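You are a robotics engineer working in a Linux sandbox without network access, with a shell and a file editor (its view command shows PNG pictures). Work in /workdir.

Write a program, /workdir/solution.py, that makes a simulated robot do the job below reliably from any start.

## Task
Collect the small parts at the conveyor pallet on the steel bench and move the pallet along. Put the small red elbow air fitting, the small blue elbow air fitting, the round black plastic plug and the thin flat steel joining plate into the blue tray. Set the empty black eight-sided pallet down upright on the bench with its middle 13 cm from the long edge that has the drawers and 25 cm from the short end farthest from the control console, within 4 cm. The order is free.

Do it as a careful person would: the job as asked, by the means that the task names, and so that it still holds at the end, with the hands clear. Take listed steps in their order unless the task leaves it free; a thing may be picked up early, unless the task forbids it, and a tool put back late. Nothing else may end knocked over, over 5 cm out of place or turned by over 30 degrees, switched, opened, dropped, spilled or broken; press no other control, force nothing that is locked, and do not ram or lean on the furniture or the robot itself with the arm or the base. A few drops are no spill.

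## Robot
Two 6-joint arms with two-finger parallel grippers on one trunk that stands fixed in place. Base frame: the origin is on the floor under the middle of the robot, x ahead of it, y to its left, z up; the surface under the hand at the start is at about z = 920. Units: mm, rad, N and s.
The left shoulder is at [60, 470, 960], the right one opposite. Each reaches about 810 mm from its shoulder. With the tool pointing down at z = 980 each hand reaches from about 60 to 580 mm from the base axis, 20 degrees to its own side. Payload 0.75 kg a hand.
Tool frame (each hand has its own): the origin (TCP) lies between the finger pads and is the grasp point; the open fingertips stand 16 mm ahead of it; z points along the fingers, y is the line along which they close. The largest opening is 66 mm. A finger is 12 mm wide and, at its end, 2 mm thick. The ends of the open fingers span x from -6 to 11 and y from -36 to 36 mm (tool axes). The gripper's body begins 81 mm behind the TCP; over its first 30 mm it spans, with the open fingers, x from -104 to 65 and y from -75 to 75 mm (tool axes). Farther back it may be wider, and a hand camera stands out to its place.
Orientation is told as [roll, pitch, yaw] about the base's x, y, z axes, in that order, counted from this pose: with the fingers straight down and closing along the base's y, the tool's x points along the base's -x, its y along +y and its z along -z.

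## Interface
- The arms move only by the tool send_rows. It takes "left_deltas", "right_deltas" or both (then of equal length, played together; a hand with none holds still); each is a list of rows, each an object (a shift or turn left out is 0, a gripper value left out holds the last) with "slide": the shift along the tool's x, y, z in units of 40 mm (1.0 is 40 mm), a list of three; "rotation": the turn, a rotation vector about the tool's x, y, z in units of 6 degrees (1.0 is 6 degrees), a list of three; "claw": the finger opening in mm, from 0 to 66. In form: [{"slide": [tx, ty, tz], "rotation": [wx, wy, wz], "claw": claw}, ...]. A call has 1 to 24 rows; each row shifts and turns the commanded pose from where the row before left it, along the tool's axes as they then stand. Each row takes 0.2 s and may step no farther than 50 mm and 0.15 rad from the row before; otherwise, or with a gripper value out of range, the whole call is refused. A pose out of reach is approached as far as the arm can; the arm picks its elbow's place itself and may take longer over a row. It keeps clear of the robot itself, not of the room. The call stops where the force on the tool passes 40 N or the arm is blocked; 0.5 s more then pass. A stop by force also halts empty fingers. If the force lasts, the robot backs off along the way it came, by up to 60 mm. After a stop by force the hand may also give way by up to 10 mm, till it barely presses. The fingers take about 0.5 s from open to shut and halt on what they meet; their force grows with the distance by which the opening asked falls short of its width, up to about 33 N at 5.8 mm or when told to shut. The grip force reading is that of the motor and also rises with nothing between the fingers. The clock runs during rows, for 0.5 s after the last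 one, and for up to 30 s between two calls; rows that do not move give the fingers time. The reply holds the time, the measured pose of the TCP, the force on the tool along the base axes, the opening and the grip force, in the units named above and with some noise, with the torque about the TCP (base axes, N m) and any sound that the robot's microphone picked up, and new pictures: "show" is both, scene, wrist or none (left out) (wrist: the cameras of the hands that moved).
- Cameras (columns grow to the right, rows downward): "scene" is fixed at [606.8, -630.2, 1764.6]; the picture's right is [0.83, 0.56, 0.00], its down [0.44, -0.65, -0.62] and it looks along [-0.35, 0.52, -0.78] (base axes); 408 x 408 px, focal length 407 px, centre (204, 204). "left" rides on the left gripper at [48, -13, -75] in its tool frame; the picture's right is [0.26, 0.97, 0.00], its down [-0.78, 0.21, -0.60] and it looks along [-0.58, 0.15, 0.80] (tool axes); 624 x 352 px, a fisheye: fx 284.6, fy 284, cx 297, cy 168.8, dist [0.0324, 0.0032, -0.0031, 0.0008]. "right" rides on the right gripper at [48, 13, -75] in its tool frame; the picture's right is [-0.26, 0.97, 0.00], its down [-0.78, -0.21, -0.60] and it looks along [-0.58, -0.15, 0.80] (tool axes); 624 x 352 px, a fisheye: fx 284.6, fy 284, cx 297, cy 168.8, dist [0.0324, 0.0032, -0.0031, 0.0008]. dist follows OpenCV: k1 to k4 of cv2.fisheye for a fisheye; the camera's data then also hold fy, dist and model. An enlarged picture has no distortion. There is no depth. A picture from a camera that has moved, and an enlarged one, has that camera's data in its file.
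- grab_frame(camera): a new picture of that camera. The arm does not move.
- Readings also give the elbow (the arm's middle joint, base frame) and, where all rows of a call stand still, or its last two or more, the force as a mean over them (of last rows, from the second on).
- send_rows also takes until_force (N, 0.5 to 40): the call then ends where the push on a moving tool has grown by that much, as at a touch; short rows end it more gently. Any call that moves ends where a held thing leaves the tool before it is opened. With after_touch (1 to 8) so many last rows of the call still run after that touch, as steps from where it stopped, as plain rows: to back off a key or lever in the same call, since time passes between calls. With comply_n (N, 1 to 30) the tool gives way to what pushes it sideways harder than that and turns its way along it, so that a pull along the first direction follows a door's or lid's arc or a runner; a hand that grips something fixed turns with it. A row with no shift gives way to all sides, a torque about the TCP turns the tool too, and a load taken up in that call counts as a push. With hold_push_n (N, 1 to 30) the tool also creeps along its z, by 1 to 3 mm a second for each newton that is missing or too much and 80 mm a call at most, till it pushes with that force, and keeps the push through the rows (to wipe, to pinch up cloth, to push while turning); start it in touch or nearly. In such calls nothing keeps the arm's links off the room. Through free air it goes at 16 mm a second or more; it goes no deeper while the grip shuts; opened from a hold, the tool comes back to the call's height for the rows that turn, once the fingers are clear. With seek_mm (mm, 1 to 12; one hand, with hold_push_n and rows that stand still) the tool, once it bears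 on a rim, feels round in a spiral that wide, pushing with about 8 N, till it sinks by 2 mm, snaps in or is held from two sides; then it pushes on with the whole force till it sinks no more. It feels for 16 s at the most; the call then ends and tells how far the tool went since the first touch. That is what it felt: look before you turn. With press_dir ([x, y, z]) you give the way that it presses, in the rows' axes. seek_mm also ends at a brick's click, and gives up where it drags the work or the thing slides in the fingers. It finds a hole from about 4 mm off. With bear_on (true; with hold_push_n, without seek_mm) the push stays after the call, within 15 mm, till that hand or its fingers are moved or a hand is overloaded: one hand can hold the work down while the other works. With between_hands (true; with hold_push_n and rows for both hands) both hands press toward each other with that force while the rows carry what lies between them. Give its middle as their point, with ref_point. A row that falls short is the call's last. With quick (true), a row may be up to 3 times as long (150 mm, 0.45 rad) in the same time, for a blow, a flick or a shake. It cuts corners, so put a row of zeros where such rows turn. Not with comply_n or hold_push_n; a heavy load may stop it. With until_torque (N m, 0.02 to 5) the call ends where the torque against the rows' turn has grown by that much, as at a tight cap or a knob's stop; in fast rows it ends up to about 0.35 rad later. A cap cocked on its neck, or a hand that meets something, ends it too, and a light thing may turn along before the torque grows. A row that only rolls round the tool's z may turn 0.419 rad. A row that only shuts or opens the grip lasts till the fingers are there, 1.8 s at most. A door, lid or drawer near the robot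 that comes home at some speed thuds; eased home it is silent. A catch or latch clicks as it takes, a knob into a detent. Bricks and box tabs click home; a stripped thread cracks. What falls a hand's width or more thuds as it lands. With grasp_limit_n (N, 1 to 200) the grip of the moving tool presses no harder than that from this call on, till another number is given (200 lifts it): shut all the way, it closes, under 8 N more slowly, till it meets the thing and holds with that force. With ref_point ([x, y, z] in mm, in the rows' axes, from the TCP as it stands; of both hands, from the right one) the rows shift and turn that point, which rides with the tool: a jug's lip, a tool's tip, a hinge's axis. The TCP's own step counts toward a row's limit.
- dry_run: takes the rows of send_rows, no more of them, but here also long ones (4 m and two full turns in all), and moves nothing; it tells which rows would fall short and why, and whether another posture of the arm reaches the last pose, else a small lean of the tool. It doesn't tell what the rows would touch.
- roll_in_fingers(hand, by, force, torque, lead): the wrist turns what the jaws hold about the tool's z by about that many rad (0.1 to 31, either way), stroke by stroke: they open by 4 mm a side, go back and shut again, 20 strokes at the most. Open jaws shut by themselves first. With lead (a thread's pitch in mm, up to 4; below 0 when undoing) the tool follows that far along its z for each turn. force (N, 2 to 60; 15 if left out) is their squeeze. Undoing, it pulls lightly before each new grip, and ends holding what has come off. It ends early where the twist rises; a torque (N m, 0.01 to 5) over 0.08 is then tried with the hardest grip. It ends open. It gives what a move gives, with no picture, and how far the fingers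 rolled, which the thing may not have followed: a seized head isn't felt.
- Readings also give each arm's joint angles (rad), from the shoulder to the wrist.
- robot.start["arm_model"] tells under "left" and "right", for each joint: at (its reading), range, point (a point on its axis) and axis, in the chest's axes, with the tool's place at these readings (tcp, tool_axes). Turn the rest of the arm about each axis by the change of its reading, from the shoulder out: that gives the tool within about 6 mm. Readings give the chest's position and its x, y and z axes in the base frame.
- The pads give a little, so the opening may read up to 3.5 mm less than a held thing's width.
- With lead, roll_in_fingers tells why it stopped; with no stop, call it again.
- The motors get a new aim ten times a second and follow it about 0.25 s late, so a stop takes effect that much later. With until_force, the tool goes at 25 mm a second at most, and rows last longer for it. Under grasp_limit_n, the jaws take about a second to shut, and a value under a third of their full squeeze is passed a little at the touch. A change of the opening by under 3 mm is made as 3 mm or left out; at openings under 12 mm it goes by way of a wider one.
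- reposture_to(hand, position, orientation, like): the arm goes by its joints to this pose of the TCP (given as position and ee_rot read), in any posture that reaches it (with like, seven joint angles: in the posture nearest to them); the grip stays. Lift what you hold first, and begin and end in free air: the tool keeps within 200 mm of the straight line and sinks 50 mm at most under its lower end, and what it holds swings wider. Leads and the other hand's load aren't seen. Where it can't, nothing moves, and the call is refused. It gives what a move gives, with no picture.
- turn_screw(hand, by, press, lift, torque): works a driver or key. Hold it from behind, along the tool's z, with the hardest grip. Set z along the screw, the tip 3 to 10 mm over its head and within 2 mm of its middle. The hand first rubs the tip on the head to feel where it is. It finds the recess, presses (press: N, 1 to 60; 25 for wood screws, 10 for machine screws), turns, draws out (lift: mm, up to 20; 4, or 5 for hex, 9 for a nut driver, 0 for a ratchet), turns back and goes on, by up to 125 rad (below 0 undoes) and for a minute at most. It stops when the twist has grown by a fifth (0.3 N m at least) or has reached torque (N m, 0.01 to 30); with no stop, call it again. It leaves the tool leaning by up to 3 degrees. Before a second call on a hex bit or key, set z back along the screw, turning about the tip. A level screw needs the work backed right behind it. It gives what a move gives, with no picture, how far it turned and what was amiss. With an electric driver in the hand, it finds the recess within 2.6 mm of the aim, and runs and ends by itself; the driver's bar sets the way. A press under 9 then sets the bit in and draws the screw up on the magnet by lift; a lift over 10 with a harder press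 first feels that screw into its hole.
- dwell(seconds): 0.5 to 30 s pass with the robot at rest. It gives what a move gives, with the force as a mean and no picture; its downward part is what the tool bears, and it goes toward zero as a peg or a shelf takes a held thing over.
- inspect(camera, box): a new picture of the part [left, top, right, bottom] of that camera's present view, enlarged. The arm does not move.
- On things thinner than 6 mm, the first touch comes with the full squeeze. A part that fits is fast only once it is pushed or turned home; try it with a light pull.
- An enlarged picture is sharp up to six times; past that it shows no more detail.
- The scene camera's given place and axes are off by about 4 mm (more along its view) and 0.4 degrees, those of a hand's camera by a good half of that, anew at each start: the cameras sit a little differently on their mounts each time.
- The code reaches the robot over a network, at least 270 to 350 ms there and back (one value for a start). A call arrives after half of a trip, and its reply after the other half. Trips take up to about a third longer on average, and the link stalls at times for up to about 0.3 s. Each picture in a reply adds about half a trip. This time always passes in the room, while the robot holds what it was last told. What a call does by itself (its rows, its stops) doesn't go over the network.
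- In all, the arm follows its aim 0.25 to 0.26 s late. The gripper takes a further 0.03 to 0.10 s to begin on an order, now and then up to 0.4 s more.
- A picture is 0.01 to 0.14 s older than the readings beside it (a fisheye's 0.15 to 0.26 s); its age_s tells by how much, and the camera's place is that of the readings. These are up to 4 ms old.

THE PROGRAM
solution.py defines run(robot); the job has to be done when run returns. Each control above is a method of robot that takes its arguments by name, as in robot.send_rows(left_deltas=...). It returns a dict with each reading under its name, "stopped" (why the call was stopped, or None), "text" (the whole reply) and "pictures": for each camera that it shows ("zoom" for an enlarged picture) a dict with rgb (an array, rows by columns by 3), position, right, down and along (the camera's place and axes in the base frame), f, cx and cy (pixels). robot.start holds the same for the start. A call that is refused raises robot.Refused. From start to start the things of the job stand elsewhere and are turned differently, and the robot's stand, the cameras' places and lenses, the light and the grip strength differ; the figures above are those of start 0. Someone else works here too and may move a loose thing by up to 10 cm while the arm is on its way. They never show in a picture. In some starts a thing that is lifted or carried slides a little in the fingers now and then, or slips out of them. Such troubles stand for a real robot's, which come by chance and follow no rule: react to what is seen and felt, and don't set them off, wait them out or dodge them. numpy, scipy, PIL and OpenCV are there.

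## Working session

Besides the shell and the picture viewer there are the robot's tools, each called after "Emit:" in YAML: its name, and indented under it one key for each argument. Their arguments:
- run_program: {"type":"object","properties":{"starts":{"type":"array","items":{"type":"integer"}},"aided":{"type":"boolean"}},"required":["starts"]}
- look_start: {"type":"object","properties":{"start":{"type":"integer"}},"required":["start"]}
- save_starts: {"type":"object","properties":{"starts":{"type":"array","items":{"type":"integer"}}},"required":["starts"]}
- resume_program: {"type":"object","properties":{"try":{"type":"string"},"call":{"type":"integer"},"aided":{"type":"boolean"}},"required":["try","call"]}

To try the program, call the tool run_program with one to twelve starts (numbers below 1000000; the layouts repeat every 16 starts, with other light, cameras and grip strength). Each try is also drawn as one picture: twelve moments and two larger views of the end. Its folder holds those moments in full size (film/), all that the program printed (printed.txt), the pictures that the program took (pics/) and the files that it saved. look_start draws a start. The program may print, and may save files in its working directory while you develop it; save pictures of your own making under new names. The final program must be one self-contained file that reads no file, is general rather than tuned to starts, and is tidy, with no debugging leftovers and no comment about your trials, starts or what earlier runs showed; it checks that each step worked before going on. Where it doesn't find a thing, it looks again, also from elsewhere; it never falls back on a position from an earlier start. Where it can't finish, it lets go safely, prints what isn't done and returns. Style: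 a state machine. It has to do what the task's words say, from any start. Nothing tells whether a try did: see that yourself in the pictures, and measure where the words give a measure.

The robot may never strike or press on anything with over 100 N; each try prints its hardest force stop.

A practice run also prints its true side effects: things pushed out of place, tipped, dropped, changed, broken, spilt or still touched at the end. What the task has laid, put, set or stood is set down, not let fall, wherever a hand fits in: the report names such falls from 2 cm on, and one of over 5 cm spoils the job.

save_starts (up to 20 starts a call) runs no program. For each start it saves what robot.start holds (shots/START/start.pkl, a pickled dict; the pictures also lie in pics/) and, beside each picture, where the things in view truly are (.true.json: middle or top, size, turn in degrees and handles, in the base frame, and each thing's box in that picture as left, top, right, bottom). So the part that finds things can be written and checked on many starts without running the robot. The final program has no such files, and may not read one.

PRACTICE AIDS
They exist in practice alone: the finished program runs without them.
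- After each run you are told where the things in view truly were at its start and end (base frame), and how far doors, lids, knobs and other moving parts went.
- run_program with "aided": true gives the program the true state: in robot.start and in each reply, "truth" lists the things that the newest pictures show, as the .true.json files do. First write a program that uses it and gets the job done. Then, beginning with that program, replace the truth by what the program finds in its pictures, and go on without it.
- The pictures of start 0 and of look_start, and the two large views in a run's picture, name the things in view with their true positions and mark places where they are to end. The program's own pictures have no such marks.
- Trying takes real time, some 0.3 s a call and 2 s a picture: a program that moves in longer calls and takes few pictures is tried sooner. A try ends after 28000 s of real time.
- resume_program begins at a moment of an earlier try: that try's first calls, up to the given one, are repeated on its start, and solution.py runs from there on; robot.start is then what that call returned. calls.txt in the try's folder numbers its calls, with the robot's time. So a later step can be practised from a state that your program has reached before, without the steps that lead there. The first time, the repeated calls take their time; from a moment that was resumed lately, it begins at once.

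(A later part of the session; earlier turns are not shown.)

```bash
cd /workdir; ls; ls my runs | head -120; wc -l src/*.py; cat build.sh
```

```text
build.sh
my
pics
runs
shots
solution.py
src
start0
my:
a.png
all_left.png
all_right.png
all_scene.png
an1.py
an2.py
an3.py
an4.py
an5.py
an6.py
b.png
base.py
data.py
drop.py
final_a.py
geo.py
kin.py
lib.py
near.pkl
perturb.py
rep.py
sheet.py
sub.py
t_cal.py
t_cal2.py
t_det.py
t_fing.py
t_ik.py
t_low.py
t_ov.py
t_pal.py
t_pal2.py
t_plan.py
t_rect.py
t_sc.py
t_scene.py
t_sl.py
t_tray.py
t_tray2.py
v1.py
v2.py
v3.py
v4.py
v5.py
v6.py
v7.py
v8.py
v9.py
vw.py
wrap.py

runs:
002_start1
003_start0
004_start13
004_start3
005_start11
005_start13
005_start5
006_start17
006_start22
006_start24
006_start30
006_start36
006_start43
007_start0
008_start0
008_start1
008_start6
008_start8
009_start10
009_start11
009_start12
009_start13
009_start14
009_start15
009_start2
009_start3
009_start4
009_start5
009_start7
009_start9
010_start11
010_start12
010_start13
010_start15
010_start2
010_start4
010_start5
010_start7
011_start100
011_start117
011_start134
011_start151
011_start169
011_start188
011_start24
011_start30
011_start43
011_start49
011_start66
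011_start83
012_start200
012_start209
012_start218
012_start227
012_start237
012_start246
012_start255
012_start272
012_start284
012_start302
013_start400
013_start401
013_start402
013_start403
013_start404
013_start405
014_start401
  214 src/a_head.py
   66 src/b_tray.py
  109 src/c_calib.py
  180 src/d_shapes.py
   43 src/e_bench.py
  287 src/f_arm.py
  222 src/g_things.py
  354 src/h_job.py
 1475 total
cd /workdir; cat src/[a-z]_*.py > solution.py; [ "$1" = final ] || cat my/wrap.py >> solution.py; python -c "import ast;ast.parse(open('solution.py').read())"
```

```bash
cd /workdir; cat src/a_head.py src/b_tray.py src/c_calib.py
```

```text
"""Collects four small parts into the blue tray and moves the pallet along the bench.

Each arm first learns its true pose by looking at the tray from several sides. Every
thing is then found with the scene camera, measured with the hand's camera just before
it is gripped, carried low, set down and checked. Units: mm, rad, N; base frame.
"""
from collections import Counter, namedtuple
from functools import cache
from itertools import product

import cv2
import numpy as np
from scipy.ndimage import binary_erosion, maximum_filter1d, median_filter
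from scipy.optimize import least_squares
from scipy.spatial.transform import Rotation

BENCH = 920.0                      # height of the bench top
UP = np.array([0.0, 0.0, 1.0])
FINGERS_DOWN = np.diag([-1.0, 1.0, -1.0])
TIP = np.array([4.0, 0.0, 16.0])   # middle of the fingertips, tool frame
OPEN = 66.0
HOVER = 32.0                       # the last look at a thing is from this high over its grip
SAFE = 125.0                       # fingertips this high pass over all that is on the bench

TRAY_HALF = np.array([160.0, 110.0])
TRAY_WALL = np.array([[0.0, 19.0], [-1.5, 21.0], [-0.3, 3.0], [-2.5, 0.5]])  # outward, height
TRAY_FLOOR = 3.0


# ---------------------------------------------------------------- geometry

def turn(vector):
    """Rotation matrix of a rotation vector."""
    return cv2.Rodrigues(np.asarray(vector, float))[0]


def turn_between(first, second):
    """Rotation vector (base axes) that takes one orientation to another."""
    return Rotation.from_matrix(second @ first.T).as_rotvec()


def heading(angle):
    return np.array([np.cos(angle), np.sin(angle)])


def bearing(vector):
    return np.arctan2(vector[1], vector[0])


def wrap(angle, period=2 * np.pi):
    return (angle + period / 2) % period - period / 2


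def at(xy, height):
    """The point at this height above the bench."""
    return np.array([xy[0], xy[1], BENCH + height])


def to_local(pose, xy):
    """Points in the axes of a thing that stands at pose = (x, y, yaw)."""
    return (np.asarray(xy)[..., :2] - pose[:2]) @ turn(UP * pose[2])[:2, :2]


def to_world(pose, xy):
    return np.asarray(xy) @ turn(UP * pose[2])[:2, :2].T + pose[:2]


class Chain:
    """Kinematics of one arm, from the model that the robot gives."""

    JOINTS = [0, 1, 3, 4, 5, 6]

    def __init__(self, model, chest, chest_axes):
        axes = np.array(chest_axes).T
        self.zero = np.array(model['at'])[self.JOINTS]
        self.limits = np.array(model['range'])[self.JOINTS]
        self.points = np.array(model['point'])[self.JOINTS] @ axes.T + chest
        self.axes = np.array(model['axis'])[self.JOINTS] @ axes.T
        self.axes /= np.linalg.norm(self.axes, axis=1, keepdims=True)
        self.tcp = axes @ model['tcp'] + chest
        self.tool = Rotation.from_matrix(axes @ np.array(model['tool_axes']).T).as_matrix()

    def forward(self, q):
        """Position, orientation and Jacobian of the tool."""
        rot, shift, axes, points = np.eye(3), np.zeros(3), [], []
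        for axis, point, angle in zip(self.axes, self.points, q - self.zero):
            axes.append(rot @ axis)
            points.append(rot @ point + shift)
            rot = rot @ turn(axis * angle)
            shift = points[-1] - rot @ point
        position = rot @ self.tcp + shift
        axes = np.array(axes)
        return position, rot @ self.tool, np.vstack([np.cross(axes, position - points).T, axes.T])

    def inverse(self, position, rot, q):
        """Joint angles near q that reach the pose, or None."""
        q = np.array(q, float)
        for _ in range(30):
            here, now, jacobian = self.forward(q)
            error = np.r_[position - here, turn_between(now, rot)]
            if np.abs(error * [1, 1, 1, 300, 300, 300]).max() < 0.01:
                return q
            step = np.linalg.lstsq(jacobian, error, rcond=None)[0]
            q += step / max(1.0, np.abs(step).max() / 0.4)
        return None


# ---------------------------------------------------------------- pictures

class View:
    """A picture with the place and axes of its camera."""

    def __init__(self, picture):
        self.lens = picture
        self.position = np.array(picture['position'], float)
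        axes = np.array([picture['right'], picture['down'], picture['along']], float).T
        self.axes = Rotation.from_matrix(axes).as_matrix()
        self.fisheye = picture.get('model') == 'fisheye'
        self.focal = np.array([picture['f'], picture.get('fy', picture['f'])], float)
        self.centre = np.array([picture['cx'], picture['cy']], float) - 0.5
        self.rgb = balanced(picture['rgb'])
        self.free = np.ones(self.rgb.shape[:2], np.uint8)  # 0 where the view is hidden
        if self.fisheye:
            rows, columns = np.indices(self.free.shape)
            self.free[np.hypot(columns - self.centre[0], rows - self.centre[1]) > 1.07 * self.focal[0]] = 0

    def bend(self, angle):
        k = self.lens['dist']
        return angle * np.polyval([k[3], k[2], k[1], k[0], 1.0], angle * angle)

    def pixels(self, rays):
        """Pixels of directions given in the camera's axes."""
        if self.fisheye:
            side = np.hypot(rays[..., 0], rays[..., 1]) + 1e-9
            scale = self.bend(np.minimum(np.arctan2(side, rays[..., 2]), 1.6)) / side
        else:
            scale = 1.0 / np.maximum(rays[..., 2], 1e-3)
        return rays[..., :2] * scale[..., None] * self.focal + self.centre

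    def project(self, points):
        return self.pixels((np.asarray(points) - self.position) @ self.axes)

    def rays(self, pixels):
        """Unit directions, in the camera's axes, of pixels."""
        flat = (np.asarray(pixels, float) - self.centre) / self.focal
        radius = np.linalg.norm(flat, axis=-1, keepdims=True) + 1e-9
        if self.fisheye:
            angle = radius.copy()
            for _ in range(6):
                angle *= radius / self.bend(angle)
        else:
            angle = np.arctan(radius)
        return np.concatenate([flat / radius * np.sin(angle), np.cos(angle)], axis=-1)

    def ground(self, pixels, height):
        """Where the pixels' rays meet the level plane at this height above the bench."""
        rays = self.rays(pixels) @ self.axes.T
        reach = (BENCH + height - self.position[2]) / np.minimum(rays[..., 2:], -1e-3)
        return (self.position + rays * reach)[..., :2]


def balanced(rgb):
    """The picture as floats, with the camera's colour cast taken out."""
    rgb = np.asarray(rgb, np.float32)
    sample = rgb[::3, ::3].reshape(-1, 3)
    high, low = sample.max(axis=1), sample.min(axis=1)
    grey = sample[(low > 70) & (high < 250) & (high - low < 0.2 * high)]
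    if len(grey) < 200:
        return rgb
    cast = np.median(grey / grey.mean(axis=1, keepdims=True), axis=0)
    return np.minimum(rgb / cast, 255.0 / cast.max()).astype(np.float32)


def blobs(mask, least=1):
    """The connected parts of a mask with at least so many pixels, largest first."""
    count, labels, stats, _ = cv2.connectedComponentsWithStats(mask.astype(np.uint8))
    order = sorted(range(1, count), key=lambda i: -stats[i, cv2.CC_STAT_AREA])
    return [labels == i for i in order if stats[i, cv2.CC_STAT_AREA] >= least]


def grown(mask, by):
    size = 2 * int(round(abs(by))) + 1
    disc = cv2.getStructuringElement(cv2.MORPH_ELLIPSE, (size, size))
    return (cv2.dilate if by > 0 else cv2.erode)(mask.astype(np.uint8), disc) > 0


def sample(image, pixels):
    pixels = np.asarray(pixels, np.float32)
    flat = pixels.reshape(len(pixels), -1, 2)
    values = cv2.remap(image, flat[..., 0], flat[..., 1], cv2.INTER_LINEAR)
    return values.reshape(pixels.shape[:-1] + image.shape[2:])


class Plan:
    """A view from straight above of a square at some height over the bench."""

    def __init__(self, view, centre, half, height, step):
        self.view, self.height, self.step = view, height, step
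        self.corner = np.asarray(centre[:2], float) - half
        side = np.arange(0, 2 * half, step)
        self.xy = np.stack(np.meshgrid(side, side), axis=-1) + self.corner
        pixels = view.project(np.dstack([self.xy, np.full(self.xy.shape[:2], BENCH + height)]))
        self.rgb = sample(view.rgb, pixels)
        self.seen = grown(sample(view.free.astype(np.float32), pixels) > 0.99, -2)

    def smooth(self, image, millimetres):
        return cv2.GaussianBlur(image.astype(np.float32), (0, 0), millimetres / self.step)

    def offsets(self, model, xy, yaw):
        """Where a thing's points (own axes, height over the bench) show, from its middle."""
        points = np.c_[to_world(np.r_[xy, yaw], model[:, :2]), BENCH + model[:, 2]]
        eye = self.view.position
        reach = (BENCH + self.height - eye[2]) / (points[:, 2:] - eye[2])
        return (eye + (points - eye) * reach)[:, :2] - xy


# ---------------------------------------------------------------- the tray

def blue_mask(rgb):
    red, green, blue = np.moveaxis(cv2.GaussianBlur(rgb, (0, 0), 0.7), 2, 0)
    return (blue - red > np.maximum(28, 0.19 * blue)) & (blue > green + 8)


def tray_outline(view, tray, count=90):
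    """Rays (camera axes) to the outer rim of the blue patches that lie about the tray's pose."""
    mask = np.zeros(view.free.shape, bool)
    for blob in blobs(blue_mask(view.rgb) & (view.free > 0), 500):
        pixels = np.argwhere(blob)[::20, ::-1]
        inside = np.abs(to_local(tray, view.ground(pixels, 10))) < TRAY_HALF + 20
        if inside.all(axis=1).mean() > 0.5:
            mask |= blob
    contours = cv2.findContours(mask.astype(np.uint8), cv2.RETR_EXTERNAL, cv2.CHAIN_APPROX_NONE)[0]
    if not contours:
        return np.zeros((0, 3))
    pixels = np.vstack(contours)[:, 0]
    places = view.ground(pixels, 15).astype(np.float32)
    hull = cv2.convexHull(places)
    outer = np.array([cv2.pointPolygonTest(hull, place.tolist(), True) < 12 for place in places])
    clear = grown(np.pad(view.free, 1), -4)[1:-1, 1:-1]
    pixels = pixels[outer & clear[pixels[:, 1], pixels[:, 0]]]
    return view.rays(pixels[::max(5, len(pixels) // count)])


def outline_misfit(rays, position, tray):
    """Angle by which each ray (base axes) passes outside the tray's silhouette."""
    walls = np.array([heading(tray[2] + k * np.pi / 2) for k in range(4)])
    outward = np.tile(TRAY_HALF, 2)[:, None] + TRAY_WALL[:, 0] - (walls @ (position[:2] - tray[:2]))[:, None]
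    limit = np.arctan2(outward, position[2] - BENCH - TRAY_WALL[:, 1]).max(axis=1)
    across, down = rays[:, :2] @ walls.T, -rays[:, 2:]
    return (across * np.cos(limit) - down * np.sin(limit)).max(axis=1)


def fit_tray(view, tray):
    """The tray's pose near a guess, and the share of its outline that agrees with it."""
    rays = tray_outline(view, tray, 200) @ view.axes.T
    if len(rays) < 25:
        return tray, 0.0
    guess = tray

    def misfit(pose):
        return np.r_[outline_misfit(rays, view.position, pose) * view.focal[0], (pose - guess) / [20, 20, 0.1]]
    for scale in (10, 1.5):
        tray = least_squares(misfit, tray, loss='cauchy', f_scale=scale, x_scale=[1, 1, 0.01]).x
    return tray, np.mean(np.abs(misfit(tray)) < 2.5)


def find_tray(view):
    """The tray's pose (x, y, yaw) from a picture that shows most of it, or None."""
    fits = [(None, 0.45)]
    for blob in blobs(blue_mask(view.rgb) & (view.free > 0), 500)[:4]:
        points = view.ground(np.argwhere(blob)[::3, ::-1], 15).astype(np.float32)
        centre, size, angle = cv2.minAreaRect(points)
        if 200 < max(size) < 400 and 120 < min(size) < 280 and centre[0] > 200:
            fits += [fit_tray(view, np.r_[centre, np.radians(angle + quarter)]) for quarter in (0, 90)]
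    return max(fits, key=lambda fit: fit[1])[0]


def tray_depth(tray, xy):
    """How far points lie inside the tray's rim (below zero: outside)."""
    return (TRAY_HALF - np.abs(to_local(tray, xy))).min(axis=-1)


# ---------------------------------------------------------------- true pose of an arm

PIXEL = 1 / 284     # about the angle of one pixel of a hand's camera
TIP_CORNERS = np.array([TIP + [x, y, 0] for y in (-OPEN / 2, OPEN / 2) for x in (-4.7, 4.7)])


class Truing:
    """How an arm's true pose and its camera's differ from what the motors tell.

    The errors are six joint offsets, the sag of three joints under the arm's weight,
    a shift and a turn of the camera on its mount, and how far glare eats into an outline.
    """

    SPREAD = np.r_[[0.05] * 6, [0.006] * 3, [2.5] * 3, [0.004] * 3, 0.002]
    USUAL = np.r_[[0.0] * 6, -0.005, 0.0, 0.007, [0.0] * 6, 0.004]
    SAGGING = [1, 2, 4]

    def __init__(self, chain, tool, view):
        self.chain = chain
        position, rot = tool
        self.mount = rot.T @ (view.position - position), rot.T @ view.axes
        self.errors = self.USUAL.copy()

    def joints_of(self, view, near):
        """The joint angles that were read when a picture was taken."""
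        rot = view.axes @ self.mount[1].T
        return self.chain.inverse(view.position - rot @ self.mount[0], rot, near)

    def lever(self, q):
        """How much each sagging joint lifts the hand, as a measure of its load."""
        return self.chain.forward(q)[2][2, self.SAGGING] / 400

    def offsets(self, lever, errors):
        offsets = errors[:6].copy()
        offsets[self.SAGGING] -= errors[6:9] * lever
        return offsets

    def tool(self, q):
        """The tool's true pose at these read joint angles."""
        return self.chain.forward(q + self.offsets(self.lever(q), self.errors))[:2]

    def on_mount(self, errors):
        return self.mount[0] + errors[9:12], turn(errors[12:15]) @ self.mount[1]

    def camera(self, q, errors=None, lever=None):
        """The camera's true place and axes at these read joint angles."""
        if errors is None:
            errors, lever = self.errors, self.lever(q)
        position, rot, _ = self.chain.forward(q + self.offsets(lever, errors))
        shift, axes = self.on_mount(errors)
        return position + rot @ shift, rot @ axes

    def fit(self, sightings, tips, tray):
        """Fits the errors to the tray's outlines (joints, rays) and the fingertips' rays.

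        Gives the tray's pose and the share of each outline that agrees with the fit.
        """
        prior = np.r_[self.USUAL, tray]
        spread = np.r_[self.SPREAD, 6.0, 6.0, 0.015]
        levers = [self.lever(q) for q, _ in sightings]

        def outlines(x):
            cameras = [self.camera(q, x, lever) for (q, _), lever in zip(sightings, levers)]
            return [(outline_misfit(rays @ axes.T, position, x[-3:]) + x[15]) / PIXEL
                    for (_, rays), (position, axes) in zip(sightings, cameras)]

        def misfit(x, scale):
            edges = np.concatenate(outlines(x))
            shift, axes = self.on_mount(x)
            corners = (TIP_CORNERS - shift) @ axes
            corners /= np.linalg.norm(corners, axis=1, keepdims=True)
            return np.r_[0.4 * np.sign(edges) * np.sqrt(np.log1p((edges / scale) ** 2)),
                         0.7 * np.ravel([corners - rays for rays in tips]) / PIXEL, (x - prior) / spread]

        x = prior.copy()
        for scale in (30, 10, 3, 1):
            x = least_squares(misfit, x, args=(scale,), x_scale=spread, max_nfev=25).x
        self.errors = x[:-3]
        return x[-3:], [np.mean(np.abs(edges) < 2) if len(edges) else 0 for edges in outlines(x)]

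    def fingertips(self, view):
        """Rays (camera axes) to the four corners of the open fingertips, or None."""
        shift, axes = self.mount
        step = 0.2
        x, y = np.meshgrid(np.arange(-12, 20, step), np.arange(-48, 48, step))
        points = np.dstack([x, y, np.full(x.shape, TIP[2])])
        shade = cv2.GaussianBlur(sample(view.rgb.max(axis=2), view.pixels((points - shift) @ axes)), (0, 0), 1)
        corners = []
        for corner in TIP_CORNERS:
            inward = -np.sign(corner[1])
            own = y * inward < -20
            finger = np.median(shade[own & (y * inward < -43) & (np.abs(x) < 3)])
            behind = np.percentile(shade[own & (y * inward > -26)], 5)
            if behind < 1.5 * finger + 10:
                return None
            dark = grown(grown(own & (shade < (finger + behind) / 2), -3), 3)
            found = blobs(dark, 1000)
            if not found:
                return None
            reach = y * inward + x * (0.5 if corner[0] > TIP[0] else -0.25)
            edge = points[found[0]][np.argsort(reach[found[0]])[-3:]].mean(axis=0)
            corners.append(edge)
        shape = np.array(corners) - TIP_CORNERS
        if np.abs(shape - shape.mean(axis=0)).max() > 2.5:
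            return None
        rays = (corners - shift) @ axes
        return rays / np.linalg.norm(rays, axis=1, keepdims=True)
```

```bash
cd /workdir; cat src/d_shapes.py src/e_bench.py
```

```text
# ---------------------------------------------------------------- shapes of the things

OTHER = 9           # a part of a shape whose looks don't count
STUDS = [31.5 * heading(np.radians(15 + 60 * k)) for k in range(6)]


def solid(inside, low, high, part, step):
    """Points (x, y, height, part) on the skin of the body where inside(x, y, height) holds."""
    axes = [np.arange(a - step, b + 1.5 * step, step) for a, b in zip(low, high)]
    grid = np.stack(np.meshgrid(*axes, indexing='ij'), axis=-1)
    boxed = np.all((grid > np.array(low) - 0.01) & (grid < np.array(high) + 0.01), axis=-1)
    filled = inside(*np.moveaxis(grid, -1, 0)) & boxed
    skin = grid[filled & ~binary_erosion(filled)]
    return np.c_[skin, np.full(len(skin), part)]


def rod(axis, centre, span, radius, part, step=0.3):
    """A cylinder along one axis, about a centre given in the other two."""
    others = [k for k in range(3) if k != axis]
    low, high = np.full(3, float(span[0])), np.full(3, float(span[1]))
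    low[others], high[others] = np.subtract(centre, radius), np.add(centre, radius)
    return solid(lambda *p: np.hypot(p[others[0]] - centre[0], p[others[1]] - centre[1]) <= radius,
                 low, high, part, step)


def ramp(value, none, full):
    return np.clip((value - none) / (full - none), 0, 1).astype(np.float32)


def colours(plan):
    """The picture's channels, each as a share of the pixel's brightness."""
    return np.moveaxis(plan.rgb / (plan.rgb.max(axis=2, keepdims=True) + 20), 2, 0)


def brassy(plan):
    red, green, blue = colours(plan)
    return ramp(np.minimum(green - blue, 3 * (red - green) + 0.2), 0.1, 0.25)


def reddish(plan):
    red, green, blue = colours(plan)
    return ramp(red - green - np.abs(green - blue), 0.05, 0.25)


def lone_brass(plan):
    """Brass with no red beside it: all that tells the blue fitting from the tray."""
    return brassy(plan) * ~grown(grown(reddish(plan) > 0.8, -1.5 / plan.step), 20 / plan.step)


def bluish(plan):
    red, _, blue = colours(plan)
    return ramp(blue - red, 0.12, 0.32)


def not_blue(plan):
    return 1 - bluish(plan)


def dark(plan):
    """Small patches that are much darker than their surroundings."""
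    shade = plan.smooth(plan.rgb.max(axis=2), 0.4)
    size = 2 * int(22 / plan.step) + 1
    around = cv2.morphologyEx(shade, cv2.MORPH_CLOSE, np.ones((size, size), np.uint8))
    return ramp(shade / (around + 1), 0.72, 0.48)


def edges(plan):
    shade = plan.smooth(np.log(plan.rgb[..., 0] + 20), 0.7 * plan.step)
    slope = np.hypot(*np.gradient(shade))
    floor = np.median(slope[plan.seen]) if plan.seen.any() else 0
    return ramp(slope, 2 * floor, 2 * floor + 0.02)


def creases(plan):
    """Sharp steps in brightness, faint ones too, as on a black thing."""
    slope = np.hypot(*np.gradient(plan.smooth(np.log(plan.rgb.mean(axis=2) + 5), 0.7))) / plan.step
    return ramp(slope / (plan.smooth(slope, 2.0) + 0.01), 0.7, 1.4)


def ranked(matches):
    return sorted(matches, key=lambda match: -match[0])


class Shape:
    """What a thing looks like: points on its skin, and a look and a level for each numbered part."""

    def __init__(self, parts, looks, period, band, shown=0.85, handed=False, lifts=(0.0,)):
        points = np.vstack(parts)
        self.points = points[np.argsort(points[:, 2], kind='stable')]
        self.looks, self.period, self.band = looks, period, band
        self.shown = shown      # a part scores in full when this share of it is in sight
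        self.hands = (1, -1) if handed else (1,)
        self.lifts = lifts      # errors of height to try: a wide thing's size in the picture depends on them
        self.level = max(level for _, level in looks)
        self.radius = np.linalg.norm(points[:, :2], axis=1).max()

    def kernel(self, plan, part, pose, base):
        """Weights that compare a part's place with a band around it."""
        xy = self.points[:, :2] * [1, pose[3]]
        offsets = plan.offsets(np.c_[xy, self.points[:, 2] + base], pose[:2], pose[2]) / plan.step
        half = int(np.abs(offsets).max() + self.band / plan.step) + 2
        cells = np.round(offsets).astype(int) + half
        drawing = np.zeros((2 * half + 1, 2 * half + 1), np.uint8)
        drawing[cells[:, 1], cells[:, 0]] = self.points[:, 3]
        inside = drawing == part
        band = grown(inside, self.band / plan.step) & (drawing == 0)
        return (inside / max(inside.sum(), 1) - band / band.sum()).astype(np.float32)

    def best(self, view, centre, reach, step, poses, base, count=1):
        """The best places within reach of a centre for any of the poses (yaw, hand), with scores."""
        parts = []
        for part, (look, level) in enumerate(self.looks, 1):
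            plan = Plan(view, centre, reach + self.radius + 2 * self.band + 10, base + level, step)
            seen = plan.seen.astype(np.float32)
            image = look(plan).astype(np.float32) * seen
            if image.sum() * step ** 2 < 20:
                return
            kernels = [self.kernel(plan, part, np.r_[centre[:2], pose], base) for pose in poses]
            parts.append([cv2.filter2D(image, -1, kernel)
                          / np.maximum(cv2.filter2D(seen, -1, np.maximum(kernel, 0)), self.shown)
                          for kernel in kernels])
        scores = (np.min(parts, axis=0) + np.mean(parts, axis=0)) / 2
        which, scores = scores.argmax(axis=0), scores.max(axis=0)
        scores[np.abs(plan.xy - centre[:2]).max(axis=2) > reach] = -1
        for _ in range(count):
            peak = np.unravel_index(scores.argmax(), scores.shape)
            yield scores[peak], np.r_[plan.xy[peak], poses[which[peak]]]
            scores[np.linalg.norm(plan.xy - plan.xy[peak], axis=2) < self.radius] = -1

    def search(self, view, centre, reach, base=0.0, count=1):
        """The best matches within reach of a centre, as (score, [x, y, yaw, hand])."""
        coarse = min(np.radians(10), 6 / self.radius)
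        poses = [(yaw, hand) for yaw in np.arange(0, self.period, coarse) for hand in self.hands]
        turns = np.linspace(-coarse, coarse, 11) if self.period > coarse else [0]
        usual = base + np.mean(self.lifts)
        found = []
        for score, rough in self.best(view, centre, reach, 1.0, poses, usual, count):
            close = [(rough[2] + angle, rough[3]) for angle in turns]
            for _, pose in self.best(view, rough, 4, 0.5, close, usual) if score > 0.1 else ():
                found += ranked(match for lift in self.lifts
                                for match in self.best(view, pose, 4, 0.5, [pose[2:]], base + lift))[:1]
        return ranked(found)


def fitting_shape(looks):
    """Part 1 is the brass hexagon and thread, part 2 the coloured elbow."""
    parts = [rod(1, (-7, 7.3), (-8.5, -3.3), 7.0, 1), rod(1, (-7, 7.3), (-15.5, -8.5), 4.75, 1),
             rod(0, (8.3, 7.3), (-10.5, 9.5), 6.75, 2), rod(1, (-7, 7.3), (-3, 8.3), 5.75, 2),
             rod(0, (8.3, 7.3), (9.8, 13.5), 7.4, OTHER)]
    return Shape(parts, [(look, 7.3) for look in looks], 2 * np.pi, 3.0, handed=True)


def plug_shape():
    return Shape([rod(2, (0, 0), (0, 6), 11.65, 1)], [(dark, 6.0)], 0.1, 3.0)


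def plate_shape():
    def frame(part, test):
        return solid(test, (-13.5, -32.5, 3), (13.5, 32.5, 3), part, 0.3)
    parts = [frame(OTHER, lambda x, y, h: h > 0),
             frame(1, lambda x, y, h: (np.abs(np.abs(x) - 11) < 1) & (np.abs(y) < 29)),
             frame(2, lambda x, y, h: (np.abs(np.abs(y) - 30) < 1) & (np.abs(x) < 10))]
    return Shape(parts, [(edges, 3.0)] * 2, np.pi, 6.0)


def plate_in_tray_shape():
    return Shape([solid(lambda x, y, h: h > 0, (-11, -30, 6), (11, 30, 6), 1, 0.3)], [(not_blue, 6.0)], np.pi, 4.0)


def pallet_shape():
    def rim(x, y, h):
        return np.abs(np.maximum(np.maximum(np.abs(x), np.abs(y)) - 69, (np.abs(x) + np.abs(y) - 100) / 1.414)) < 1.2

    def studs(x, y, h):
        return np.abs(np.min([np.hypot(x - a, y - b) for a, b in STUDS], axis=0) - 8) < 0.9
    parts = [solid(rim, (-71, -71, 30), (71, 71, 30), 1, 0.3), solid(studs, (-42, -42, 52), (42, 42, 52), 2, 0.3),
             rod(2, (0, 0), (40, 60), 16, OTHER)]
    return Shape(parts, [(creases, 30.0), (creases, 52.0)], np.pi, 4.0, shown=0.45, lifts=(-7, -5, -3, -1, 1))


# ---------------------------------------------------------------- the bench

def first_edge(view, start, outward, span):
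    """The first sharp, straight line met on the way outward from a point on the bench.

    It is looked for across a span (left of the way) and given as (distance, skew), or None.
    """
    step = 1.5
    along, across = np.meshgrid(np.arange(0, 480, step), np.arange(*span, 3.0))
    skews = np.radians(np.arange(-6, 6.1, 0.5))
    shade = np.log(view.rgb + 10)
    strengths = []
    for skew in skews:
        xy = to_world(np.r_[start, outward], np.dstack([along - across * np.tan(skew), across]))
        pixels = view.project(np.dstack([xy, np.full(along.shape, BENCH)]))
        seen = grown(sample(view.free.astype(np.float32), pixels) > 0.99, -3)
        strip = cv2.blur(sample(shade, pixels), (1, 3))
        jump = np.roll(strip, 2, axis=1) - np.roll(strip, -2, axis=1)
        jump = np.ma.median(np.ma.array(jump, mask=np.dstack([~seen] * 3)), axis=0).filled(0)
        jump -= median_filter(jump, (15, 1))
        strengths.append(np.abs(jump).max(axis=1) * (seen.mean(axis=0) > 0.35))
    strengths = np.array(strengths)[:, 3:-3]
    sharp = np.flatnonzero(strengths.max(axis=0) > 0.03)
    if not len(sharp):
        return None
    near = strengths[:, sharp[0]:sharp[0] + 10]
    skew, place = np.unravel_index(near.argmax(), near.shape)
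    return (3 + sharp[0] + place) * step, skews[skew]


def bench_corner(view, start):
    """The corner of the bench's front edge and its left end, as (x, y, yaw), or None."""
    end = first_edge(view, start, np.pi / 2, (-110, 50))
    if end is None:
        return None
    start = start + [0, end[0]]
    front = first_edge(view, start, np.pi, (15, 175))
    if front is None:
        return None
    yaw = (end[1] + front[1]) / 2
    return np.r_[start - front[0] * heading(yaw), yaw]
```

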